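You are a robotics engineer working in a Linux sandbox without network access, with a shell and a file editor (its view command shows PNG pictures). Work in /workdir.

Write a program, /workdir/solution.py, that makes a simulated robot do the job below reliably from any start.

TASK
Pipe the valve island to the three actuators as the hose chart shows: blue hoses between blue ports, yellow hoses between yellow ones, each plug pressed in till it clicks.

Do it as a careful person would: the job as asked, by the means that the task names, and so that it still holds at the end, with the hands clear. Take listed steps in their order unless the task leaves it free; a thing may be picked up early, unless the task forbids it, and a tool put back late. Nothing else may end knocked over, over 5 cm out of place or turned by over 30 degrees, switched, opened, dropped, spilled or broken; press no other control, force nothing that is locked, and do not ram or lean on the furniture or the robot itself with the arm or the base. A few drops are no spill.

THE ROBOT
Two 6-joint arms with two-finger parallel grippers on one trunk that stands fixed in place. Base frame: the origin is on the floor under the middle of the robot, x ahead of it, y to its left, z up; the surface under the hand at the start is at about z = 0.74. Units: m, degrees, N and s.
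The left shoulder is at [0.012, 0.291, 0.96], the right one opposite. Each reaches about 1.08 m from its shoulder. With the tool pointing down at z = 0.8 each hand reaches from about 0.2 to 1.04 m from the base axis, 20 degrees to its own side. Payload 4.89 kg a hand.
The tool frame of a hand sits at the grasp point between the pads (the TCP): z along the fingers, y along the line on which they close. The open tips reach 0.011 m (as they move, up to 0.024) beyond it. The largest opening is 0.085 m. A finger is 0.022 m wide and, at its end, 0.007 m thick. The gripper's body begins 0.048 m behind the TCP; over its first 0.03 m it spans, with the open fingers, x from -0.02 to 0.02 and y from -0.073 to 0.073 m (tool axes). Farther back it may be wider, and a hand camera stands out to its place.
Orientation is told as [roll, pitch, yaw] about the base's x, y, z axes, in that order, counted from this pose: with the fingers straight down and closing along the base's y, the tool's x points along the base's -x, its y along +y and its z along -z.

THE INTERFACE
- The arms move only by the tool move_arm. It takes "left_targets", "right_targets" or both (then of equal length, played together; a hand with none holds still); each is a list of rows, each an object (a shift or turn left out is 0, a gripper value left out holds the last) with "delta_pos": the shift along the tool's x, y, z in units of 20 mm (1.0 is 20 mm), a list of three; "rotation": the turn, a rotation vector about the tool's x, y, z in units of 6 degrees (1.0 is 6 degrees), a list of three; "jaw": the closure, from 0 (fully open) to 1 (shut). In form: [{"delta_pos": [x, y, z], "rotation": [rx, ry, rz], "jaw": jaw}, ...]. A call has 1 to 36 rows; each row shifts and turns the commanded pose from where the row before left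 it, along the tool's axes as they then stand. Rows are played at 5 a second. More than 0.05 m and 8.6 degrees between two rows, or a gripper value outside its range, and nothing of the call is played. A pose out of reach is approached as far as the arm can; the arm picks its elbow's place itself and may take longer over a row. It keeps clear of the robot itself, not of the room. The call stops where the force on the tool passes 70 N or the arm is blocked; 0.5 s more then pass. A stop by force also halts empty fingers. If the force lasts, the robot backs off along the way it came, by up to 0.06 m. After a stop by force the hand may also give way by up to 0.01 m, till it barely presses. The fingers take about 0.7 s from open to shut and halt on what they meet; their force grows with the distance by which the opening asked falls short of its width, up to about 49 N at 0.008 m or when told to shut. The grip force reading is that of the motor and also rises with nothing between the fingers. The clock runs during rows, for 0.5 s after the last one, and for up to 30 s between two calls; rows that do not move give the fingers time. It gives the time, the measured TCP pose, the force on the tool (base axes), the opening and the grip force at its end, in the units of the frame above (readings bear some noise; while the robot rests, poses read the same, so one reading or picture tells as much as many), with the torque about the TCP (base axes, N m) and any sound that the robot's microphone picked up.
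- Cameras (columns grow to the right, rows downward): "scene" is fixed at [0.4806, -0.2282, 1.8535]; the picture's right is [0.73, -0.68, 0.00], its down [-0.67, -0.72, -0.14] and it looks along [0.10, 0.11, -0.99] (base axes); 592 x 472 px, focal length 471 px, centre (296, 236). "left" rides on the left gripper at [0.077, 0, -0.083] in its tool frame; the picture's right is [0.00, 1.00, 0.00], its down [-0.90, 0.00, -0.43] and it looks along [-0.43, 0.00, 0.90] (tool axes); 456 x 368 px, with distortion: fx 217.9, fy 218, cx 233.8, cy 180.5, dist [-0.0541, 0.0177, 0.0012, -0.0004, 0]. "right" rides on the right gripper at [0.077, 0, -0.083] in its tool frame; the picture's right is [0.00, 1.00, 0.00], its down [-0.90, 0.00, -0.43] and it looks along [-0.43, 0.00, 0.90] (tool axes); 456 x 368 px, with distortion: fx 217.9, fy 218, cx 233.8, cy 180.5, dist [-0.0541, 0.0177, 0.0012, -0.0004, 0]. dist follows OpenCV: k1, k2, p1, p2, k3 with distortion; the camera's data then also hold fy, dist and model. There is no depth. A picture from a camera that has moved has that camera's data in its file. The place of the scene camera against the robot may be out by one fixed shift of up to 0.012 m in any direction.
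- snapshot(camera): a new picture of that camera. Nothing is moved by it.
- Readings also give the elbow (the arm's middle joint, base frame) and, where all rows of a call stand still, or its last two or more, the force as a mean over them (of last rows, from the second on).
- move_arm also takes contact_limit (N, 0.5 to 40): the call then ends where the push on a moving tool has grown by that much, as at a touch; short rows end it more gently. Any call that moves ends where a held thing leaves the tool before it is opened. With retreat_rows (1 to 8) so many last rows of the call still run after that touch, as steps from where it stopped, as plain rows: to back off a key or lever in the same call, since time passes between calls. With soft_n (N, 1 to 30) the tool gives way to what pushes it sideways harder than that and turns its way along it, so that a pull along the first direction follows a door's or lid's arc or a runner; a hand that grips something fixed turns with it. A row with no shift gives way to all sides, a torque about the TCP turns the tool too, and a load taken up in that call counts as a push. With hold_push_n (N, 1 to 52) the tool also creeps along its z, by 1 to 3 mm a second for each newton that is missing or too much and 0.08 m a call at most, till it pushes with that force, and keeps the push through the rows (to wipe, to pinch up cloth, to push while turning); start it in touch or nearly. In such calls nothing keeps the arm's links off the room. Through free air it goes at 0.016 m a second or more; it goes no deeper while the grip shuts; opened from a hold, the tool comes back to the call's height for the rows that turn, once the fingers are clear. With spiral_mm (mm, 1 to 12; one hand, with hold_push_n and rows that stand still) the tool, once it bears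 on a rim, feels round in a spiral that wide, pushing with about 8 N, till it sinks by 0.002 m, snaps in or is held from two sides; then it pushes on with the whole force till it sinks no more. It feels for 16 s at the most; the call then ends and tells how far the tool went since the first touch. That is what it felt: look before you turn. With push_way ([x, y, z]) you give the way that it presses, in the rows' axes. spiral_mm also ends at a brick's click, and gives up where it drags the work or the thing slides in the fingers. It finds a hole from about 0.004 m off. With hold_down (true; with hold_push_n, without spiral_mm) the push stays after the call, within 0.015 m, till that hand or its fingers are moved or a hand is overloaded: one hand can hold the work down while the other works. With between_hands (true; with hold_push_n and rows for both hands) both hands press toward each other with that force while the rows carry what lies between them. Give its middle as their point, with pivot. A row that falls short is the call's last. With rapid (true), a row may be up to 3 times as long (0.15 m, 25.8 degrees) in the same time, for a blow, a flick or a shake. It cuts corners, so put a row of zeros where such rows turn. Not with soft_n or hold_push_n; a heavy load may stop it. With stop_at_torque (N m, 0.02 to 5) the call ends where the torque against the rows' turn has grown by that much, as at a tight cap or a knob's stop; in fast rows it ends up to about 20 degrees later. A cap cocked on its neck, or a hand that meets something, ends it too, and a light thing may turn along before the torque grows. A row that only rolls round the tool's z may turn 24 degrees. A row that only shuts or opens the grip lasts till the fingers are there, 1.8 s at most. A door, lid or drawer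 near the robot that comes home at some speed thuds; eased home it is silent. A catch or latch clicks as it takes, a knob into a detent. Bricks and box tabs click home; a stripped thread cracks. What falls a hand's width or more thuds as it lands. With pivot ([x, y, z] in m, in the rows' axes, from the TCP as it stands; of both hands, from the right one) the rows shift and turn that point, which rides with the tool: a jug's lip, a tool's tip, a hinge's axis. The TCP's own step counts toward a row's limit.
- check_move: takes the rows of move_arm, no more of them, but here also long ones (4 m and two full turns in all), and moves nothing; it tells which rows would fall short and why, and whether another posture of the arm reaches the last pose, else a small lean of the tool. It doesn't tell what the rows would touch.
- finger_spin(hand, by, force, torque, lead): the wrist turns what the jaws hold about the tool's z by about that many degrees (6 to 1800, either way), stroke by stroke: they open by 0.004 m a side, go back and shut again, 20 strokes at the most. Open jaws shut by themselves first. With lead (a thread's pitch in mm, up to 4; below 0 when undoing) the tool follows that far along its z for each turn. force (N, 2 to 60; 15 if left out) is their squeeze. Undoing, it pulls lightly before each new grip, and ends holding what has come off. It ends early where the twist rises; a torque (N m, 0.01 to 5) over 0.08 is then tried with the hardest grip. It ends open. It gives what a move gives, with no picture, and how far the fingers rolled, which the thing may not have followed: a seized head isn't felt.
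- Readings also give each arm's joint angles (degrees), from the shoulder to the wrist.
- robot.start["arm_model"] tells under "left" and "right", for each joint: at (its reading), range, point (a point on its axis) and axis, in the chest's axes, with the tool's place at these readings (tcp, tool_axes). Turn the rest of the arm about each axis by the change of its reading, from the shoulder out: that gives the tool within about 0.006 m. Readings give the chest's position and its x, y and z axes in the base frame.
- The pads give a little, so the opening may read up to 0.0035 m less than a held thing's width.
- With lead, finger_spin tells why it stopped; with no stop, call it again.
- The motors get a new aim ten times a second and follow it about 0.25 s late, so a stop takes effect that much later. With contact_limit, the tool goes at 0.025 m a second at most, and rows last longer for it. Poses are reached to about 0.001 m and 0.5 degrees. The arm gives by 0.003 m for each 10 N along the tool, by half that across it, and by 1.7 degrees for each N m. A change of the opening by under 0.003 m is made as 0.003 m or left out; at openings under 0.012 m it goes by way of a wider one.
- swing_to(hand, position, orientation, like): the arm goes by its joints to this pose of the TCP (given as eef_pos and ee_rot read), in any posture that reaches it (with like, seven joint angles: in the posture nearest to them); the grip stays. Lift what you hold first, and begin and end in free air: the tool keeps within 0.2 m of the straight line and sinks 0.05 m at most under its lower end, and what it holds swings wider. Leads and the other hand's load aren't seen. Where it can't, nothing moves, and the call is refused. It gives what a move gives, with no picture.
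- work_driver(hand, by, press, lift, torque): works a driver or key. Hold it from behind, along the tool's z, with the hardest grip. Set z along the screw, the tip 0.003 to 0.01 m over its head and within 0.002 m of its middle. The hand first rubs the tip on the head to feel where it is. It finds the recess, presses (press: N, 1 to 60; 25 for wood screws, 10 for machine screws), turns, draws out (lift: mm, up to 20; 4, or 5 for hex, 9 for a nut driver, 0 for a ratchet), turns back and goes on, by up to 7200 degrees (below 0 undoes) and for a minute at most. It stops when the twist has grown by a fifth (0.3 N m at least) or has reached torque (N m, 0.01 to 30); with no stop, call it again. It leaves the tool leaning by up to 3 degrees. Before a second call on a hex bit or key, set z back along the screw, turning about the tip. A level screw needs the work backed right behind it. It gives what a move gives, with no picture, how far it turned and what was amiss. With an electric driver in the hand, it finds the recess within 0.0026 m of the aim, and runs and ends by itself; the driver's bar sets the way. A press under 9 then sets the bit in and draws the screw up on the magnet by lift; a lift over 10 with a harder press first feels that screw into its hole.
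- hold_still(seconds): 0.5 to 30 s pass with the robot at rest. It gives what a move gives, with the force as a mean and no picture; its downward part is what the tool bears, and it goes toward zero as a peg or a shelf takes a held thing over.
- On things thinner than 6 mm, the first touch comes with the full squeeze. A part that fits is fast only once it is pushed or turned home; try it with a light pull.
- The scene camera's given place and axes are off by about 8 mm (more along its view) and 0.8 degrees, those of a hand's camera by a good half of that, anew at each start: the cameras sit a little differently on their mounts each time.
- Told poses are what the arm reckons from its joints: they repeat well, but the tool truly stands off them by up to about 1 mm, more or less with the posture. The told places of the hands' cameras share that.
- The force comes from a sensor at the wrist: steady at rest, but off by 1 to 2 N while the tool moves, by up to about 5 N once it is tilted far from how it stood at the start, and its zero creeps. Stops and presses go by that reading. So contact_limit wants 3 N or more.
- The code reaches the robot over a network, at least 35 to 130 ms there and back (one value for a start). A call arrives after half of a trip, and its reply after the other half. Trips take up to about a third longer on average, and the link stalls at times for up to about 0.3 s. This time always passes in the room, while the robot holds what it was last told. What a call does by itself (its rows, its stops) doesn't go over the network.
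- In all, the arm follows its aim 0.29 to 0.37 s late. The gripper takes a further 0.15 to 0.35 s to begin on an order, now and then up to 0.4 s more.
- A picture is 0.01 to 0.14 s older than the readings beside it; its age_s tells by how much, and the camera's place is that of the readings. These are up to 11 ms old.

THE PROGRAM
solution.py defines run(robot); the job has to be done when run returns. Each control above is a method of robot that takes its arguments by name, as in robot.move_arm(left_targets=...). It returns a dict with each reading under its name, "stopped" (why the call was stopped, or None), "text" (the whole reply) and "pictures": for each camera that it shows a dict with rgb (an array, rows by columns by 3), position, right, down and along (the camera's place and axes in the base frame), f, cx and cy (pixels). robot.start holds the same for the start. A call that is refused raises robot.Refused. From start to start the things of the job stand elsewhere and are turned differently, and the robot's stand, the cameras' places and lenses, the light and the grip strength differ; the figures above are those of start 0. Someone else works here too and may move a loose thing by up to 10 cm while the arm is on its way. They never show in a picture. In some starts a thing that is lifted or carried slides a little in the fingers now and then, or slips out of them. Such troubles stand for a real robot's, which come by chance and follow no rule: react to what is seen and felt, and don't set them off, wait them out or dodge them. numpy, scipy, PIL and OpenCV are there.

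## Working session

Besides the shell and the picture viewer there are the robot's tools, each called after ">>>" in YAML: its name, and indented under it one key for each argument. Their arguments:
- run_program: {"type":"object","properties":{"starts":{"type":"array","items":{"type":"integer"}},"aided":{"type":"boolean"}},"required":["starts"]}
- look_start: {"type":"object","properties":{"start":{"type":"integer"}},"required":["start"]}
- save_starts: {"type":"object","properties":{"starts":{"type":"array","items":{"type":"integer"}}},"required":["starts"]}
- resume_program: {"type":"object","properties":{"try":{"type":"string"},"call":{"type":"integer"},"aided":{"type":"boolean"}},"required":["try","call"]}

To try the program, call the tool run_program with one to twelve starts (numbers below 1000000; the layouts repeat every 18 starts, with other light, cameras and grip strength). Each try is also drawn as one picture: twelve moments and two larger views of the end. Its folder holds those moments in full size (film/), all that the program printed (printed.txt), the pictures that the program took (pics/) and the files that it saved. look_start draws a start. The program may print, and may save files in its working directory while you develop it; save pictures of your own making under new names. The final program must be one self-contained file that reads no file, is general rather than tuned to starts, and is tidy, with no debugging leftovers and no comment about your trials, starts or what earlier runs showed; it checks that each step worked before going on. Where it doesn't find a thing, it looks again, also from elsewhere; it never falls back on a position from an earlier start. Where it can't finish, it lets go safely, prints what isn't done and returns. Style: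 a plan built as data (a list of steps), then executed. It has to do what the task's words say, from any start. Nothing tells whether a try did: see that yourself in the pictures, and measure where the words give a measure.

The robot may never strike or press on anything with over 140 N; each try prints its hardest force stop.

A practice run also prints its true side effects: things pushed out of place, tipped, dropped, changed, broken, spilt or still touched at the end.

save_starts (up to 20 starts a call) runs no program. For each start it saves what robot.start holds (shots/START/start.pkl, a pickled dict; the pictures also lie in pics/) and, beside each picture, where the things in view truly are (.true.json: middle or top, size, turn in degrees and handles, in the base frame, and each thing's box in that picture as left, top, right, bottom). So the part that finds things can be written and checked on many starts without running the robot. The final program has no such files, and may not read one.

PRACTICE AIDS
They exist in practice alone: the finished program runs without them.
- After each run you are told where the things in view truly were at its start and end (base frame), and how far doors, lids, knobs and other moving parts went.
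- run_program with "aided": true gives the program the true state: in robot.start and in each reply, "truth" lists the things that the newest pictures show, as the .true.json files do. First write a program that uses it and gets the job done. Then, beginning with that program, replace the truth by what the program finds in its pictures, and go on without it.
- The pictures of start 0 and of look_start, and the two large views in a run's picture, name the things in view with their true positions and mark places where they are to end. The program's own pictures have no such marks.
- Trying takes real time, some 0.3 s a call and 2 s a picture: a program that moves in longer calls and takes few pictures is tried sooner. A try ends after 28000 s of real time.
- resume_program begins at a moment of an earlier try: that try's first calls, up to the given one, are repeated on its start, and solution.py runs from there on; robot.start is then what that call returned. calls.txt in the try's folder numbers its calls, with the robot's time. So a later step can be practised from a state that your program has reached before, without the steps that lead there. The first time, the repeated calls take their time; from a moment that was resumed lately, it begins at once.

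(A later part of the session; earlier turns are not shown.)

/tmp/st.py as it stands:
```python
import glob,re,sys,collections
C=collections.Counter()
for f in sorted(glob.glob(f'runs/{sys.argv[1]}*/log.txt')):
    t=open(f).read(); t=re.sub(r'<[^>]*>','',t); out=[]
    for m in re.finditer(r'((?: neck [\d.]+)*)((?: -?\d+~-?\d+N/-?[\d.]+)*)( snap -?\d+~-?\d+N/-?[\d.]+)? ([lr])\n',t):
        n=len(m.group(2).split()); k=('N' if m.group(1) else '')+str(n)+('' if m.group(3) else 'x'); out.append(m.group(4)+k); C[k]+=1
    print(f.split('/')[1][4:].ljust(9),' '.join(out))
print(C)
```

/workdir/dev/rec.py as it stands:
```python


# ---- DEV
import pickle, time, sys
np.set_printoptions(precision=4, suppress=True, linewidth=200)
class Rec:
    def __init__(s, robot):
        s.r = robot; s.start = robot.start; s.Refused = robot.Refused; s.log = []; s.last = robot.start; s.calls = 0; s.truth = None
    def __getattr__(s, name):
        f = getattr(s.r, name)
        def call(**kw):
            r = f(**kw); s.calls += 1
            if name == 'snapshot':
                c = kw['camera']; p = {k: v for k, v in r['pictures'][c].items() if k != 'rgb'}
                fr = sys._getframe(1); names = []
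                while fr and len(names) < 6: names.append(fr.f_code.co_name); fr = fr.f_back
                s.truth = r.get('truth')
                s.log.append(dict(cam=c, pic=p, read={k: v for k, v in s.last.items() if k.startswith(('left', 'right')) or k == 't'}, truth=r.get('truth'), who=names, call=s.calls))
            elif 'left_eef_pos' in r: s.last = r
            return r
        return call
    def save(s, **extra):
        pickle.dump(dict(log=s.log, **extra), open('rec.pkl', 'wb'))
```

```bash
cd /workdir && mkdir -p bak/030 && cp src/*.py bak/030/; grep -h -B2 -A1 "the force on" runs/030*/log.txt | cut -c1-330; python3 /tmp/st.py 029 | tail -1; python3 /tmp/st.py 030 | tail -1; cat runs/030*/log.txt | grep -o "valve [0-9]: .*" | cut -c10-70 | sort | uniq -c; grep -c notcaught runs/030*/log.txt
```

```text
 hang left 0 [-14.  15.   9.] [0.03 0.05 1.  ] 484
 grip l 16.1 fwd 6.1 up 0.2 16deg m0.92 grip r 16.1 fwd -1.8 up 0.1 1deg m0.92 INJECT slide left 0.0039
<STOP stopped in row 12 (left hand): the force on the tool passed  @495>blue hose of valve 2: a move was stopped: stopped in row 12 (left hand): the force on the tool passed its limit at 86 N (the readings are from after the stop); the commanded pose is now the measured one
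 at call 495
--
 hang right 0 [10.  2. -5.] [-0.05 -0.06  1.  ] 100
 grip l 14.1 fwd 0.1 up -0.7 1deg m0.98 grip r 16.0 fwd 0.8 up -1.0 1deg m0.98 INJECT slide right 0.0056
<thud @111 go><STOP stopped in row 9 (left hand): the force on the tool passed i @111>yellow hose of valve 3: a move was stopped: stopped in row 9 (left hand): the force on the tool passed its limit at 73 N (the readings are from after the stop); the commanded pose is now the measured one
 at call 111
Counter({'2': 45, '1': 12, '3': 12, '4': 1})
Counter({'2': 56, '1': 18, '3': 18, '4': 4, '4x': 2})
      5 INJECT full drop left opening 0.0
      3 INJECT full drop right opening 0.0
      8 INJECT holder slide
      1 a move was stopped: stopped in row 12 (left hand): the force 
      1 a move was stopped: stopped in row 6 (left hand): the held th
      1 a move was stopped: stopped in row 9 (left hand): the force o
      1 a move was stopped: stopped in row 9 (right hand): the held t
     14 a plug has slid in the fingers
      5 a plug has slid out of the fingers
      1 a plug is stuck at the mouth of its port
     12 a plug sits badly in the fingers
      1 the left hand did not reach its goal
      1 the plug was not caught
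runs/030_start235/log.txt:0
runs/030_start237/log.txt:0
runs/030_start239/log.txt:0
runs/030_start240/log.txt:0
runs/030_start244/log.txt:0
runs/030_start247/log.txt:0
runs/030_start249/log.txt:0
runs/030_start251/log.txt:0
```

```bash
cd /workdir && grep -h -B4 -A1 "stuck at the mouth" runs/030*/log.txt | cut -c1-260; echo; grep -h -B3 -A1 "did not reach" runs/030*/log.txt runs/029*/log.txt | cut -c1-220; echo;  grep -h -B3 -A1 "plug was not caught" runs/030*/log.txt | cut -c1-220; echo; grep -h -E "^( depth [0-9.]+)?( [0-9]+~[0-9]+N/[0-9.]+){4} [lr]" -B2 -A2 runs/028*/log.txt | cut -c1-200
```

```text
 hang right 1 [ 92. -79. -34.] [-0.07  0.02  1.  ] 740
 grip l 14.0 fwd -1.2 up 0.9 3deg m0.98 grip r 14.0 fwd -1.4 up 1.7 1deg m0.98 hover l 0.0 0.09 hover r -0.1 -0.05 [2.3 2.3] in l [-3.6 -0.7] 
 [4.8 5.4] in r [-0.2  0.4] 
 19~22N/0.7 30~29N/1.2 29~29N/1.5 31~29N/1.8 l
 depth 3.6yellow hose of valve 2: a plug is stuck at the mouth of its port
 at call 768

 pick right 50 [ 0.614 -0.49 ] 262
 hang right 0 [12.  2.  1.] [-0.06 -0.03  1.  ] 98
 grip l 14.0 fwd -1.3 up -0.7 2deg m0.92 grip r 16.1 fwd 0.9 up 1.0 1deg m0.95 INJECT slide right 0.0
yellow hose of valve 3: the left hand did not reach its goal
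 at call 110
--
 pick left 50 [0.723 0.365] 91
 hang left 0 [19. -3. -0.] [-0.04  0.04  1.  ] 168
 grip l 16.1 fwd 1.7 up 0.1 1deg m0.92 grip r 14.0 fwd -0.5 up 0.3 2deg m0.89 INJECT slide left 0.0
blue hose of valve 3: the left hand did not reach its goal
 at call 180

blue hose of valve 1: INJECT holder slide
 at call 316
 pick right 50 [ 0.672 -0.315] 280
blue hose of valve 1: the plug was not caught
 at call 335

 [-0.5 -0.7] [-0.5 -0.6] [-0.6 -0.6] [-0.5 -0.6] [-0.6 -0.6] [-0.6 -0.6] [-0.7 -0.7] [-0.4 -0.5] [1.0 2.5] in l [ 4.4 -0.6] 
 18~19N/5.5 30~21N/10.3 snap 25~21N/11.4 r
 depth 14.9 21~18N/4.0 31~24N/7.7 30~25N/9.3 32~27N/10.4 l
 depth 11.5 36~27N/5.5 snap 25~22N/5.6 l
blue hose of valve 3 312.9 218
--
 [2.2 3.5] in r [ 0.1 -0.6] 
 16~21N/4.9 27~26N/7.5 29~25N/10.5 30~26N/12.6 snap 24~22N/12.6 l
 depth 16.0 15~20N/6.2 29~29N/7.2 30~28N/8.3 30~28N/9.7 r
 depth 11.7 28~33N/2.4 snap 24~24N/2.3 r
yellow hose of valve 1 371.0 263
```

```bash
cd /workdir && ls && cat build.sh && ./build.sh && wc -l solution.py src/*.py && diff -r src bak/030 && echo same
```

```text
__pycache__
bak
build.sh
chk.py
dev
dv.py
e1.py
e2.py
e3.py
e4.py
e5.py
explib.py
g.py
ik.py
mont.py
pics
runs
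shots
solution.py
src
start0
sumlog.py
t1.py
t10.py
t2.py
t3.py
t4.py
t5.py
t6.py
t7.py
t8.py
t9.py
v
#!/bin/bash
cd /workdir
if [ -n "$1" ]; then cat src/*.py dev/rec.py dev/$1.py > solution.py; else cat src/*.py | grep -v '# DBG$' > solution.py; fi
python3 -m py_compile solution.py
  1456 solution.py
   108 src/10_base.py
   114 src/20_view.py
   160 src/22_ports.py
   144 src/24_plugs.py
   111 src/30_robot.py
   115 src/40_survey.py
   407 src/50_fetch.py
   228 src/60_plug_in.py
    87 src/70_plan.py
  2930 total
same
```

```bash
cd /workdir && cat src/10_base.py src/20_view.py src/22_ports.py
```

```text
"""Pipe a valve island to three actuators as its hose chart shows.

The hand cameras find the ports, calibrate themselves on them and read the
chart.  For each hose one hand takes a plug off the table and lifts it, the
other hand takes the hanging end, and both plugs are pressed in till they snap.
"""
import itertools
from dataclasses import dataclass
from functools import cached_property

import cv2
import numpy as np
from scipy import ndimage
from scipy.optimize import least_squares
from scipy.spatial.transform import Rotation

UP = np.array([0.0, 0.0, 1.0])
HANDS = ("left", "right")
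SIDE = {"left": 1.0, "right": -1.0}
OTHER = {"left": "right", "right": "left"}
COLOURS = ("blue", "yellow")

TABLE_Z = 0.74
VALVE_PORT_HEIGHT = 0.056
ACTUATOR_PORT_HEIGHT = 0.083
PORT_PITCH = 0.036
VALVE_PITCH = 0.074
RING_RADIUS = 0.009
HOLE_RADIUS = 0.0036

# A plug's parts: from and to (counted from its tip), and radius.
HEX = (0.012, 0.017, 0.0074)
SLEEVE = (0.017, 0.039, 0.0077)
CRIMP = (0.039, 0.0445, 0.0046)
HOSE_END = (0.0445, 0.06, 0.0033)
SLEEVE_MIDDLE = 0.028
HOSE_LENGTH = 0.336
SEATED_DEPTH = 0.012


class Trouble(Exception):
    """A step did not work out."""


# ---------------------------------------------------------------- geometry

def unit(v):
    v = np.asarray(v, float)
    return v / np.linalg.norm(v, axis=-1, keepdims=True)


def length(v):
    return float(np.linalg.norm(v))


def heading(degrees):
    return np.array([np.cos(np.radians(degrees)), np.sin(np.radians(degrees)), 0.0])


def azimuth(v):
    return float(np.degrees(np.arctan2(v[1], v[0])) % 360)


def turn(vector):
    return Rotation.from_rotvec(vector).as_matrix()


def angle_between(a, b):
    return float(np.degrees(np.arccos(np.clip(unit(a) @ unit(b), -1, 1))))


def across(axis):
    """Two unit vectors at right angles to an axis and to each other."""
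    first = unit(np.cross(axis, np.eye(3)[np.argmin(np.abs(axis))]))
    return first, np.cross(axis, first)


def attitude(camera_side, lean):
    """Tool axes with the camera toward an azimuth and the fingers leaning that way."""
    a, t = heading(camera_side), np.radians(lean)
    z = np.sin(t) * a - np.cos(t) * UP
    x = np.cos(t) * a + np.sin(t) * UP
    return np.stack([x, np.cross(z, x), z], axis=1)


@dataclass
class Pose:
    pos: np.ndarray
    rot: np.ndarray

    def to_base(self, points):
        return np.asarray(points) @ self.rot.T + self.pos

    def to_tool(self, points):
        return (np.asarray(points) - self.pos) @ self.rot

    def shifted(self, shift):
        return Pose(self.pos + shift, self.rot)

    def turned(self, centre, vector):
        return Pose(centre + turn(vector) @ (self.pos - centre), turn(vector) @ self.rot)

    def turn_to(self, other):
        return Rotation.from_matrix(self.rot.T @ other.rot).as_rotvec()

    def toward(self, other, part):
        return Pose(self.pos + part * (other.pos - self.pos),
                    self.rot @ turn(part * self.turn_to(other)))


# ----------------------------------------------------------------- cameras

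class Eye:
    """What is learnt about one hand camera: its mount's error and its colour cast."""

    def __init__(self):
        self.mount = np.zeros(6)
        self.gains = np.ones(3, np.float32)


class View:
    """One picture of a hand camera, with the hands as they stood."""

    def __init__(self, picture, hand, hands, eye):
        self.hand, self.hands, self.eye = hand, hands, eye
        axes = np.stack([picture[name] for name in ("right", "down", "along")], axis=1)
        self.told = Pose(np.array(picture["position"], float), axes)
        self.matrix = np.array([[picture["f"], 0, picture["cx"]],
                                [0, picture.get("fy", picture["f"]), picture["cy"]], [0, 0, 1.0]])
        self.dist = np.array(picture.get("dist", np.zeros(5)), float)
        self.raw = np.asarray(picture["rgb"])
        self.size = np.array(self.raw.shape[1::-1])

    @property
    def camera(self):
        return Pose(self.told.to_base(self.eye.mount[3:]), self.told.rot @ turn(self.eye.mount[:3]))

    @cached_property
    def rgb(self):
        return self.raw.astype(np.float32) * self.eye.gains

    @cached_property
    def tint(self):
        """For each hose colour, how fully each pixel shows it, from 0 to 1."""
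        warm, green = chroma(self.rgb)
        brightness = self.rgb.sum(axis=-1) + 25
        hues = {"blue": -warm - 2.5 * np.maximum(np.abs(green) - 0.03, 0),
                "yellow": warm - 2.5 * np.maximum(np.abs(green - 0.28 * warm - 0.008) - 0.033, 0)}
        maps = {}
        for colour, hue in hues.items():
            gloss = 0.6 * np.clip(brightness - 540, 0, 130) * np.clip((hue - 0.035) / 0.03, 0, 1)
            strength = np.maximum(hue, 0) * brightness + gloss
            nearby = cv2.blur(cv2.dilate(cv2.blur(strength, (2, 2)), np.ones((9, 9))), (5, 5))
            maps[colour] = np.minimum(strength / np.maximum(0.8 * nearby, 0.17 * brightness + 6), 1)
        return maps

    def project(self, points):
        local = self.camera.to_tool(points)
        depth = np.maximum(local[..., 2], 1e-3)
        x, y = np.clip(local[..., 0] / depth, -3, 3), np.clip(local[..., 1] / depth, -3, 3)
        k1, k2, p1, p2, k3 = self.dist
        r2 = x * x + y * y
        scale = 1 + r2 * (k1 + r2 * (k2 + r2 * k3))
        bent = np.stack([x * scale + 2 * p1 * x * y + p2 * (r2 + 2 * x * x),
                         y * scale + 2 * p2 * x * y + p1 * (r2 + 2 * y * y)], axis=-1)
        return bent * np.diag(self.matrix)[:2] + self.matrix[:2, 2]

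    def rays(self, pixels):
        pixels = np.asarray(pixels, float)
        flat = cv2.undistortPoints(pixels.reshape(-1, 1, 2), self.matrix, self.dist).reshape(-1, 2)
        rays = unit(np.c_[flat, np.ones(len(flat))] @ self.camera.rot.T)
        return rays.reshape(pixels.shape[:-1] + (3,))

    def on_level(self, pixels, z):
        origin, rays = self.camera.pos, self.rays(pixels)
        return origin + rays * ((z - origin[2]) / rays[..., 2:])

    def sample(self, image, points):
        """The image's values at a two-dimensional array of points."""
        pixels = self.project(points).astype(np.float32)
        return cv2.remap(image, pixels[..., 0], pixels[..., 1], cv2.INTER_LINEAR)

    def shows(self, points, margin=6):
        """Whether points lie in the picture and clear of the own gripper."""
        pixels = self.project(points)
        inside = np.all((pixels > margin) & (pixels < self.size - margin), axis=-1)
        finger = 1800 * self.hands[self.hand][1] / 2 + 12
        aside = np.maximum(np.abs(np.abs(pixels[..., 0] - self.matrix[0, 2]) - finger) - 22, 0)
        edge = self.matrix[1, 2] + 330 * self.hands[self.hand][1] + np.minimum(0.45 * aside, 70)
        return inside & (pixels[..., 1] < edge - margin)


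def chroma(rgb):
    """Red against blue, and green against both, as shares of the brightness."""
    red, green, blue = np.moveaxis(rgb, -1, 0)
    total = red + green + blue + 25
    return (red - blue) / total, (green - (red + blue) / 2) / total


def level_grid(centre, half_x, half_y, cell):
    """Points on the level plane round a centre; the first index runs along x."""
    xs, ys = (np.arange(-round(half / cell), round(half / cell) + 1) * cell for half in (half_x, half_y))
    x, y = np.meshgrid(xs, ys, indexing="ij")
    return np.stack([x, y, np.zeros_like(x)], axis=-1) + centre


def peaks(score, window, least):
    """Indices of the local maxima of a map, best first."""
    found = np.argwhere((score == ndimage.maximum_filter(score, window)) & (score > least))
    return sorted(map(tuple, found), key=lambda at: -score[at])


def balance_white(view):
    """Sets a camera's gains so that the bench top comes out neutral grey."""
    bench_top = level_grid([0.72, -0.1, TABLE_Z], 0.14, 0.4, 0.005)
    pixels = view.sample(view.raw, bench_top)[view.shows(bench_top)].astype(np.float32)
    grey = np.median(pixels, axis=0)
    for _ in range(3):
        ratios = np.log((pixels + 1) / grey)
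        alike = (np.ptp(ratios, axis=1) < 0.12) & (np.abs(ratios.mean(axis=1)) < 0.3)
        grey = pixels[alike].mean(axis=0) if alike.any() else grey
    view.eye.gains = (150 / grey).astype(np.float32)


# ------------------------------------------------------- ports and the chart

def spots(flat, radius, least):
    """Places and strengths of round spots of about this radius in a map."""
    score = ndimage.gaussian_filter(flat, 0.5 * radius) - ndimage.gaussian_filter(flat, 1.2 * radius)
    return [(at, float(score[at])) for at in peaks(score, int(2 * radius) | 1, least)]


def even_rows(points, shortest, longest, slack):
    """Index triples of points that stand evenly spaced in a line."""
    for i, k in itertools.combinations(range(len(points)), 2):
        if shortest < length(points[i] - points[k]) / 2 < longest:
            misses = np.linalg.norm(points - (points[i] + points[k]) / 2, axis=1)
            if misses.min() < slack:
                yield i, int(misses.argmin()), k


def ring_pairs(view, z):
    """Blue and yellow rings that stand side by side on a level, with each pair's strength."""
    cell = 0.002
    middle = view.on_level([view.matrix[0, 2], 120], z)
    grid = level_grid(middle, 0.3, 0.45, cell)
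    seen = view.shows(grid)
    blue, yellow = (spots(view.sample(view.tint[c], grid) * seen, RING_RADIUS / cell, 0.15) for c in COLOURS)
    return [(np.array([grid[b], grid[y]]), b_score + y_score) for b, b_score in blue for y, y_score in yellow
            if abs(length(grid[b] - grid[y]) - PORT_PITCH) < 0.008]


def pair_rows(pairs, shortest, longest, slack):
    """Rows of three ring pairs, listed from the robot's left, with each row's strength."""
    middles = np.array([rings.mean(axis=0) for rings, _ in pairs])
    for row in even_rows(middles, shortest, longest, slack):
        rings = np.array([pairs[i][0] for i in sorted(row, key=lambda i: -middles[i, 1])])
        way = unit(rings[0, 0] - rings[2, 0])
        slants = unit(rings[:, 0] - rings[:, 1]) @ way
        if abs(slants.sum()) > 2.85:
            steps = np.array([0.5, -0.5])[:, None] * np.sign(slants[0]) * PORT_PITCH * way
            yield rings.mean(axis=1, keepdims=True) + steps, sum(pairs[i][1] for i in row) + abs(slants.sum())


def find_ports(view):
    """The twelve ports as an array [valves or actuators, unit from the left, colour, xyz], or None."""
    valves = pair_rows(ring_pairs(view, TABLE_Z + VALVE_PORT_HEIGHT), 0.9 * VALVE_PITCH, 1.1 * VALVE_PITCH, 0.005)
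    actuators = list(pair_rows(ring_pairs(view, TABLE_Z + ACTUATOR_PORT_HEIGHT), 0.13, 0.22, 0.02))
    best, ports = 0.0, None
    for (front, front_score), (back, back_score) in itertools.product(valves, actuators):
        apart = length((back - front).mean(axis=(0, 1))[:2])
        parallel = angle_between(front[0, 0] - front[0, 1], back[0, 0] - back[0, 1]) < 12
        if parallel and 0.06 < apart < 0.14 and front_score + back_score > best:
            best, ports = front_score + back_score, np.array([front, back])
    return ports


def find_hole(view, port, colour, reach):
    """Where a port's hole lies on its level by this picture, and how well the ring matched."""
    cell = 0.00025
    radii = np.linalg.norm(level_grid(np.zeros(3), RING_RADIUS, RING_RADIUS, cell), axis=-1)
    ring = np.clip((radii - HOLE_RADIUS) / 0.0012 + 0.5, 0, 1).astype(np.float32)
    face = (radii < RING_RADIUS - 0.0015).astype(np.float32)
    grid = level_grid(port, RING_RADIUS + reach, RING_RADIUS + reach, cell)
    warmth = view.rgb[..., 0] - view.rgb[..., 2]
    flat = view.sample(warmth if colour == "yellow" else -warmth, grid)
    pattern = (ring - (ring * face).sum() / face.sum()) * face
    local = [cv2.matchTemplate(image, face / face.sum(), cv2.TM_CCORR) for image in (flat, flat * flat)]
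    spread = np.sqrt(np.maximum(local[1] - local[0] ** 2, 0) + 25)
    match = cv2.matchTemplate(flat, pattern, cv2.TM_CCORR) / (spread * length(pattern) * np.sqrt(face.sum()))
    match *= np.clip(local[0] / 40, 0, 1)
    at = np.unravel_index(match.argmax(), match.shape)
    shift = (np.array(at) - (np.array(match.shape) - 1) / 2) * cell
    return port + np.append(shift, 0), float(match[at]) * (np.abs(shift).max() < reach - cell)


def calibrate(views, ports):
    """Fits both cameras' mounts and the ports, as roughly found in the first view, to the holes seen.

    Gives the ports and, for each, the number of pictures that bear it out."""
    eyes = list({view.hand: view.eye for view in views}.values())
    rough = ports.reshape(12, 3)
    places, rough_pixels = rough.copy(), views[0].project(rough)
    for reach in (0.014, 0.009, 0.004, 0.003):
        sightings = []
        for view in views:
            steep = unit(view.camera.pos - places)[:, 2] > 0.6
            holes = [(i, *find_hole(view, places[i], COLOURS[i % 2], reach))
                     for i in np.flatnonzero(steep & view.shows(places, 14))]
            holes = [(i, view.project(hole)) for i, hole, match in holes if match > 0.6]
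            if holes:
                sightings.append((view, [i for i, _ in holes], np.array([pixel for _, pixel in holes])))

        def misses(x):
            for k, eye in enumerate(eyes):
                eye.mount = x[26 + 6 * k:32 + 6 * k].copy()
            places[:, :2], places[:, 2] = x[:24].reshape(12, 2), np.repeat(x[24:26], 6)
            parts = [(view.project(places[which]) - pixels).ravel() for view, which, pixels in sightings]
            mounts = x[26:].reshape(-1, 6) / np.repeat([0.02, 0.006], 3)
            return np.concatenate(parts + [0.3 * mounts.ravel(), 30 * (places - rough)[:, 2],
                                           0.04 * (views[0].project(places) - rough_pixels).ravel()])

        start = np.concatenate([places[:, :2].ravel(), places[::6, 2]] + [eye.mount for eye in eyes])
        misses(least_squares(misses, start, loss="soft_l1", f_scale=0.4, x_scale=0.001).x)
    support = np.zeros(12, int)
    for view, which, pixels in sightings:
        support[which] += np.linalg.norm(view.project(places[which]) - pixels, axis=1) < 1.0
    return places.reshape(ports.shape), support


def cap_colours(view, ports):
    """The colour of each actuator's end caps."""
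    colours = []
    for pair in ports[1]:
        along = unit(pair[0] - pair[1])
        steps = np.concatenate([np.arange(-0.058, -0.040, 0.002), np.arange(0.040, 0.058, 0.002)])
        depths = np.arange(-0.016, 0.017, 0.002)
        points = (pair.mean(axis=0) - 0.035 * UP + steps[:, None, None] * along
                  + depths[None, :, None] * np.cross(along, UP))
        colours.append(boldest(view.sample(view.rgb, points)))
    return np.array(colours)


def boldest(patch):
    """The chroma of a patch's most colourful third."""
    shades = np.stack(chroma(patch.reshape(-1, 3)), axis=1)
    order = np.argsort(np.linalg.norm(shades, axis=1))
    return np.median(shades[order[-len(order) // 3:]], axis=0)


def read_chart(view, caps):
    """For each valve from the left, the actuator that the chart leads it to; or None."""
    def along_line(image, start, end):
        track = (start + np.linspace(0, 1, 24)[:, None] * (end - start)).astype(np.float32)
        return cv2.remap(image, track[None, :, 0], track[None, :, 1], cv2.INTER_LINEAR)[0]

    def drawn(low, high):
        """How much of a line with a knee at each end there is between two dots."""
        rise = (labels - boxes).mean(axis=0)
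        return max(np.mean(along_line(lines, low + knee * rise, high - knee * rise) > 0.25)
                   for knee in (0.1, 0.13, 0.16, 0.2))

    yellow = view.tint["yellow"]
    lines = cv2.dilate(np.maximum(yellow, 0), np.ones((2, 2)))
    dots = np.array([at[::-1] for at, _ in spots(yellow * view.rgb[..., 1] / 150, 3.0, 0.2)[:60]], float)
    rows = [dots[sorted(row, key=lambda i: -dots[i, 0])] for row in even_rows(dots, 35, 85, 7)] if len(dots) else []
    best, reading = 0.8, None
    for boxes, labels in itertools.permutations(rows, 2):
        rise, pitch = (labels - boxes).mean(axis=0), length(boxes[0] - boxes[1])
        if not (0.6 < rise[1] / pitch < 1.4 and np.abs(labels - boxes - rise).max() < 0.25 * pitch
                and abs(rise[0]) < 0.6 * pitch):
            continue
        table = np.array([[drawn(low, high) for high in labels] for low in boxes])
        links = max(itertools.permutations(range(3)), key=lambda order: table[range(3), order].sum())
        if table[range(3), links].mean() > best:
            best = table[range(3), links].mean()
            step = (labels[0] - labels[2]) / 2
            shades = [boldest(np.array([along_line(view.rgb, dot + k * rise - 0.1 * step, dot + k * rise + 0.45 * step)
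                                        for k in (0.12, 0.2, 0.28)])) for dot in labels]
            units = min(itertools.permutations(range(3)), key=lambda order: length(caps[list(order)] - shades))
            reading = [units[label] for label in links]
    return reading
```

```bash
cd /workdir && cat src/24_plugs.py src/30_robot.py src/40_survey.py
```

```text
# ------------------------------------------------------------------- plugs

@dataclass
class Plug:
    tip: np.ndarray
    back: np.ndarray

    def at(self, behind_tip):
        return self.tip + behind_tip * self.back

    @property
    def sleeve(self):
        return self.at(SLEEVE_MIDDLE)

    def to_base(self, pose):
        return Plug(pose.to_base(self.tip), pose.rot @ self.back)

    def to_tool(self, pose):
        return Plug(pose.to_tool(self.tip), self.back @ pose.rot)


def scan_for_plugs(view, colour, grid, angles):
    """Plugs that lie in the plane of a grid, best first.

    An angle of zero has the hose leave along the grid's first index."""
    first, second = grid[1, 0] - grid[0, 0], grid[0, 1] - grid[0, 0]
    cell = 1000 * length(first)
    flat = view.sample(view.tint[colour], grid)
    cells = np.argwhere((ndimage.gaussian_filter(flat, 3.5 / cell) > 0.6) & view.shows(grid))
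    cos, sin = np.cos(np.radians(angles))[:, None], np.sin(np.radians(angles))[:, None]

    def strip(start, end, aside):
        along = np.linspace(start, end, 6)
        steps = np.stack([along * cos - aside * sin, along * sin + aside * cos]) / cell
        return ndimage.map_coordinates(flat, cells.T[:, :, None, None] + steps[:, None], order=1).mean(axis=-1)

    def both(start, end, aside):
        return np.minimum(strip(start, end, aside), strip(start, end, -aside))

    hose = np.max([strip(18, 29, aside) for aside in (-2, 0, 2)], axis=0)
    scores = (both(-9, 9, 5.3) - 0.6 * both(-9, 9, 11) - 0.6 * both(15, 25, 7.5)
              - 0.8 * strip(-28, -20, 0) - 0.8 * np.maximum(0.6 - hose, 0))
    best, which = np.zeros(flat.shape), np.zeros(flat.shape, int)
    best[tuple(cells.T)], which[tuple(cells.T)] = scores.max(axis=1), scores.argmax(axis=1)
    found = []
    for at in peaks(best, int(18 / cell) | 1, 0.4):
        back = unit(cos[which[at]] * first + sin[which[at]] * second)
        found.append((Plug(grid[at] - SLEEVE_MIDDLE * back, back), float(best[at])))
    return found


def box_distance(origin, rays, low, high):
    """How far along each ray a box begins; infinite where the ray misses it."""
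    with np.errstate(divide="ignore"):
        ends = np.stack([(low - origin) / rays, (high - origin) / rays])
    enter, leave = ends.min(axis=0).max(axis=-1), ends.max(axis=0).min(axis=-1)
    return np.where((enter < leave) & (leave > 0), enter, np.inf)


def finger_distance(view, rays):
    """How far along each ray of a view the nearest finger of either hand lies."""
    nearest = np.full(rays.shape[:-1], np.inf)
    for pose, opening in view.hands.values():
        origin, local = pose.to_tool(view.camera.pos), rays @ pose.rot
        tips = 0.0255 - 0.0125 * (opening / 0.085) ** 3
        for sign in (-1, 1):
            for half, thick, behind, front in ((0.012, 0.009, 0.04, 0.0), (0.015, 0.03, 0.08, 0.036)):
                sides = np.sort(sign * (opening / 2 - 0.0012 + np.array([0, thick])))
                low, high = [-half, sides[0], tips - behind], [half, sides[1], tips - front]
                nearest = np.minimum(nearest, box_distance(origin, local, np.array(low), np.array(high)))
    return nearest


def cover(origin, rays, plug, parts):
    """How much of each ray's pixel these cylinders of a plug cover, from 0 to 1."""
    aside = unit(np.cross(rays, plug.back))
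    along = np.cross(aside, rays)
    lengthwise, endwise = along @ plug.back, np.abs(rays @ plug.back)
    offset = origin - plug.tip
    off_axis, from_tip = np.abs(aside @ offset), along @ offset
    outside = np.inf
    for start, end, radius in parts:
        bulge = endwise * np.sqrt(np.maximum(radius ** 2 - off_axis ** 2, 1e-9))
        beyond = np.abs(from_tip - lengthwise * (start + end) / 2) - lengthwise * (end - start) / 2 - bulge
        outside = np.minimum(outside, np.maximum(off_axis - radius, beyond))
    return 0.5 - 0.5 * np.tanh(outside / (0.005 * length(offset)))


def fit_plug(views, colour, guess, holder=None, prior=None):
    """Fits a plug's place and direction to pictures; gives the plug and how well it matches (up to 1).

    With a holder the plug rides in that hand and is given in its tool frame."""
    def placed(plug, view):
        return plug.to_base(view.hands[holder][0]) if holder else plug

    def patch(view, plug):
        ends = view.project([plug.at(0.0), plug.at(0.055)])
        margin = 3.5 / length(plug.sleeve - view.camera.pos)
        low, high = np.clip([ends.min(axis=0) - margin, ends.max(axis=0) + margin], 0, view.size - 1).astype(int)
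        pixels = np.mgrid[low[0]:high[0] + 1, low[1]:high[1] + 1].reshape(2, -1).T
        rays = view.rays(pixels)
        keep = cover(view.camera.pos, rays, plug, [(0.008, 0.041, 0.0115), (0.04, 0.05, 0.008)]) > 0.5
        level = rays - np.outer(rays @ plug.back, plug.back)
        to_axis = level @ (plug.sleeve - view.camera.pos) / np.sum(level ** 2, axis=1)
        keep &= finger_distance(view, rays) > to_axis
        column, row = pixels[keep].T
        return rays[keep], [view.tint[c][row, column] for c in COLOURS]

    def drawn(view, rays, plug):
        parts = [(HEX, "yellow", 0.8), (SLEEVE, colour, 1.0), (CRIMP, "yellow", 0.8), (HOSE_END, colour, 1.0)]
        if (view.camera.pos - plug.sleeve) @ plug.back < 0:
            parts.reverse()
        tints = {c: np.zeros(len(rays)) for c in COLOURS}
        for part, shade, strength in parts:
            covered = cover(view.camera.pos, rays, plug, [part])
            for c in COLOURS:
                tints[c] += covered * ((c == shade) * strength - tints[c])
        return [tints[c] for c in COLOURS]

    def varied(x):
        back = unit(start.back + 40 * x[3:] @ np.array(across(start.back)))
        return Plug(start.sleeve + x[:3] - SLEEVE_MIDDLE * back, back)

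    def misses(x):
        plug = varied(x)
        parts = [model - seen for view, (rays, tints) in zip(views, patches)
                 for model, seen in zip(drawn(view, rays, placed(plug, view)), tints)]
        parts += [60 * (plug.sleeve - guess.sleeve), plug.back - guess.back] + ([prior(plug)] if prior else [])
        return np.concatenate(parts)

    start = guess
    for _ in range(2):
        patches = [patch(view, placed(start, view)) for view in views]
        if min(len(rays) for rays, _ in patches) < 20:
            return guess, 0.0
        fit = least_squares(misses, np.zeros(5), x_scale=0.001, max_nfev=25)
        start = varied(fit.x)
    matches = []
    for view, (rays, tints) in zip(views, patches):
        model = np.concatenate(drawn(view, rays, placed(start, view)))
        matches.append(1 - np.sum((model - np.concatenate(tints)) ** 2) / max(np.sum(model ** 2), 1))
    return start, float(min(matches))


# ------------------------------------------------------------------- robot

class Body:
    """Moves the hands to poses in the base frame and keeps the last readings."""

    FINGERS_DOWN = np.diag([-1.0, 1.0, -1.0])
    MOST_ROWS = 36

    def __init__(self, robot):
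        self.robot = robot
        self.reply = robot.start
        self.aim = {hand: self.pose(hand) for hand in HANDS}
        self.eyes = {hand: Eye() for hand in HANDS}
        self.sounds = ""

    def pose(self, hand):
        rot = Rotation.from_euler("xyz", self.reply[hand + "_ee_rot"], degrees=True)
        return Pose(np.array(self.reply[hand + "_eef_pos"]), rot.as_matrix() @ self.FINGERS_DOWN)

    def load(self, hand):
        """The force on the tool and the torque about its TCP."""
        return np.array([self.reply[hand + "_wrist_force"], self.reply[hand + "_ft_torque"]])

    def opening(self, hand):
        return self.reply[hand + "_opening"]

    def call(self, control, **arguments):
        try:
            reply = getattr(self.robot, control)(**arguments)
        except self.robot.Refused as refusal:
            raise Trouble(f"the robot refused a call: {refusal}") from refusal
        self.sounds += " " + str(reply.get("heard") or "")
        return reply

    def heard(self, sound):
        """Whether the microphone has picked up this sound since the last asking."""
        sounds, self.sounds = self.sounds, ""
        return sound in sounds

    def look(self, hand):
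        picture = self.call("snapshot", camera=hand)["pictures"][hand]
        return View(picture, hand, {h: (self.pose(h), self.opening(h)) for h in HANDS}, self.eyes[hand])

    @staticmethod
    def row(start, end):
        return {"delta_pos": (start.to_tool(end.pos) / 0.02).tolist(),
                "rotation": (np.degrees(start.turn_to(end)) / 6).tolist()}

    def reaches(self, hand, pose):
        reply = self.call("check_move", **{hand + "_targets": [self.row(self.aim[hand], pose)]})
        return not any("fall short" in name for name in reply)

    def within_reach(self, hand, pose):
        """The pose, drawn toward the hand's shoulder till the arm gets there with some to spare."""
        inward = unit((np.array([0.06, 0.42 * SIDE[hand], 0]) - pose.pos) * [1, 1, 0])
        for _ in range(6):
            if self.reaches(hand, pose.shifted(-0.015 * inward)):
                break
            pose = pose.shifted(0.03 * inward)
        return pose

    def send(self, rows, **options):
        self.reply = self.call("move_arm", **{h + "_targets": r for h, r in rows.items()}, **options)
        return self.reply["stopped"]

    def set_jaws(self, hand, width):
        self.send({hand: [{"jaw": jaw_for(width)}]})

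    def move(self, paths, step=0.04, rest=1, width=None, **options):
        """Leads hands through lists of poses; tells why the move stopped, if it did."""
        tracks = {hand: [self.aim[hand]] for hand in paths}
        for goals in zip(*paths.values()):
            legs = [(tracks[hand][-1], goal) for hand, goal in zip(paths, goals)]
            count = int(np.ceil(max(max(length(b.pos - a.pos) / step, np.degrees(length(a.turn_to(b))) / 8, 1)
                                    for a, b in legs)))
            for hand, (a, b) in zip(paths, legs):
                tracks[hand] += [a.toward(b, (i + 1) / count) for i in range(count)]
        rows = {}
        for hand, track in tracks.items():
            track += [track[-1]] * rest
            rows[hand] = [self.row(a, b) for a, b in zip(track, track[1:])]
            if width and hand in width:
                rows[hand][0]["jaw"] = jaw_for(width[hand])
        stopped = None
        for first in range(0, len(track) - 1, self.MOST_ROWS):
            stopped = self.send({h: r[first:first + self.MOST_ROWS] for h, r in rows.items()}, **options)
            if stopped:
                break
        for hand, track in tracks.items():
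            self.aim[hand] = self.pose(hand) if stopped else track[-1]
        return stopped

    def go(self, paths, **options):
        """A move through free air, which has to arrive."""
        for _ in range(2):
            stopped = self.move(paths, **options)
            if stopped:
                raise Trouble(f"a move was stopped: {stopped}")
            astray = [hand for hand in paths if length(self.pose(hand).pos - self.aim[hand].pos) > 0.004
                      or length(self.pose(hand).turn_to(self.aim[hand])) > 0.05]
            if not astray:
                return
            paths = {hand: paths[hand][-1:] for hand in astray}
            self.aim.update({hand: self.pose(hand) for hand in astray})
        raise Trouble(f"the {astray[0]} hand did not reach its goal")


def jaw_for(width):
    return float(np.clip(1 - width / 0.085, 0, 1))


# ------------------------------------------------------------------ survey

def mirrored(hand, camera_side):
    """An azimuth given for the left hand, as it is for this hand."""
    return camera_side if hand == "left" else 360 - camera_side


def viewpoint(target, camera_side, lean, distance):
    """A hand pose from which the camera sees a target clear of the fingers."""
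    rot = attitude(camera_side, lean)
    return Pose(target - rot @ [0.065, 0, distance - 0.083], rot)


def parked(hand):
    return Pose(np.array([0.55, 0.42 * SIDE[hand], 1.05]), attitude(180, 0))


class Bench:
    """The fixed things: ports, wiring, and the room that they and the fitted hoses take up."""

    def __init__(self, ports, wiring):
        self.ports, self.wiring = ports, wiring
        left = unit(ports[0, 0, 0] - ports[0, 2, 0])
        self.frame = Pose(ports[0].mean(axis=(0, 1)), np.stack([np.cross(left, UP), left, UP], axis=1))
        self.boxes = [(np.array([-0.046, -0.138, -0.06]), np.array([0.03, 0.138, 0.0]))]
        for middle in self.frame.to_tool(ports[1].mean(axis=1)):
            self.boxes.append((middle - [0.036, 0.072, 0.09], middle + [0.045, 0.072, 0.0]))
        self.arches = np.zeros((0, 3))

    def place(self, ahead, left, z):
        return np.append(self.frame.to_base([ahead, left, 0])[:2], z)

    def add_hose(self, start, end):
        span = length(end - start)
        angles = np.linspace(0, np.pi, 30)[:, None]
        rise = 0.03 + np.sqrt(max(HOSE_LENGTH ** 2 - span ** 2, 0)) * 0.47
        arch = start + (end - start) * (1 - np.cos(angles)) / 2 + rise * np.sin(angles) ** 0.7 * UP
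        self.arches = np.concatenate([self.arches, np.nan_to_num(arch)])

    def clearance(self, points):
        """How far points lie from the island, the actuators, the chart's room and the fitted hoses."""
        local = self.frame.to_tool(points)
        gaps = [np.linalg.norm(np.maximum(np.maximum(low - local, local - high), 0), axis=-1)
                for low, high in self.boxes]
        before_chart = (local - [0.12, 0, -VALVE_PORT_HEIGHT]) @ [-0.77, 0, 0.64]
        gaps.append(np.maximum(before_chart, np.abs(local[:, 1]) - 0.33))
        if len(self.arches):
            gaps.append(np.linalg.norm(points[:, None] - self.arches, axis=-1).min(axis=1) - 0.01)
        return np.min(gaps, axis=0)

    def hides(self, eye, point):
        """Whether the island or an actuator stands between an eye and a point."""
        origin, ray = self.frame.to_tool(eye), unit(point - eye) @ self.frame.rot
        return any(box_distance(origin, ray, low, high) < length(point - eye) for low, high in self.boxes)


def find_roughly(body):
    """Looks for the ports from above; gives the picture and the ports' rough places."""
    body.go({hand: [Pose(np.array([0.68, 0.25 * SIDE[hand] - 0.05, 1.06]), attitude(180, -5))] for hand in HANDS},
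            width=dict.fromkeys(HANDS, 0.085))
    for hand in HANDS:
        balance_white(body.look(hand))
    body.go({"left": [parked("left")]})
    for x, y, z, lean in ((0.66, -0.08, 1.06, -15), (0.74, -0.08, 1.08, -10), (0.66, -0.22, 1.06, -15),
                          (0.66, 0.08, 1.06, -15), (0.6, -0.08, 1.15, -15), (0.74, -0.18, 1.04, -5),
                          (0.74, 0.02, 1.04, -5)):
        body.go({"right": [Pose(np.array([x, y, z]), attitude(180, lean))]})
        overview = body.look("right")
        ports = find_ports(overview)
        if ports is not None:
            return overview, ports
    raise Trouble("the ports were not found")


def find_wiring(body, overview, ports):
    """Looks at the chart behind the actuators till it can be read."""
    caps = cap_colours(overview, ports)
    for back, aside, lean in ((0.14, 0.0, -38), (0.1, 0.1, -40), (0.1, -0.1, -40), (0.05, 0.0, -30)):
        body.go({"right": [Pose(ports.mean(axis=(0, 1, 2)) + [-back, aside, 0.29], attitude(180, lean))]})
        wiring = read_chart(body.look("right"), caps)
        if wiring:
            return wiring
    raise Trouble("the chart could not be read")


def measure_ports(body, overview, ports):
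    """Looks at the ports from many sides with both cameras, till each port is borne out by several pictures."""
    views = [overview]
    for further in (0.0, 0.03, -0.02):
        for hand in ("right", "left"):
            middle, outer = ports.mean(axis=(0, 1, 2)), ports[1, 0 if hand == "left" else 2].mean(axis=0)
            for target, aside, side, lean, distance in (
                    (middle, 0.02, 180, -3, 0.25), (middle, 0.0, 230, -12, 0.2), (middle, -0.04, 170, -32, 0.19),
                    (middle, 0.07, 105, -27, 0.19), (middle, 0.04, 125, 0, 0.21),
                    (outer, 0.0, 150, -10, 0.2), (outer, 0.0, 105, -25, 0.19)):
                station = viewpoint(target + [0, aside * SIDE[hand], 0], mirrored(hand, side), lean, distance + further)
                body.go({hand: [body.within_reach(hand, station)]}, rest=2)
                views.append(body.look(hand))
            body.go({hand: [parked(hand)]})
        fitted, support = calibrate(views, ports)
        print(" support", support)  # DBG
        if support.min() >= 3:
            return fitted
        again = find_ports(overview)
        ports = ports if again is None else again
    raise Trouble("the ports could not be measured")


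def survey(body):
    """Finds the ports, reads the chart, and calibrates both hand cameras on the ports."""
    overview, ports = find_roughly(body)
    wiring = find_wiring(body, overview, ports)
    return Bench(measure_ports(body, overview, ports), wiring)
```

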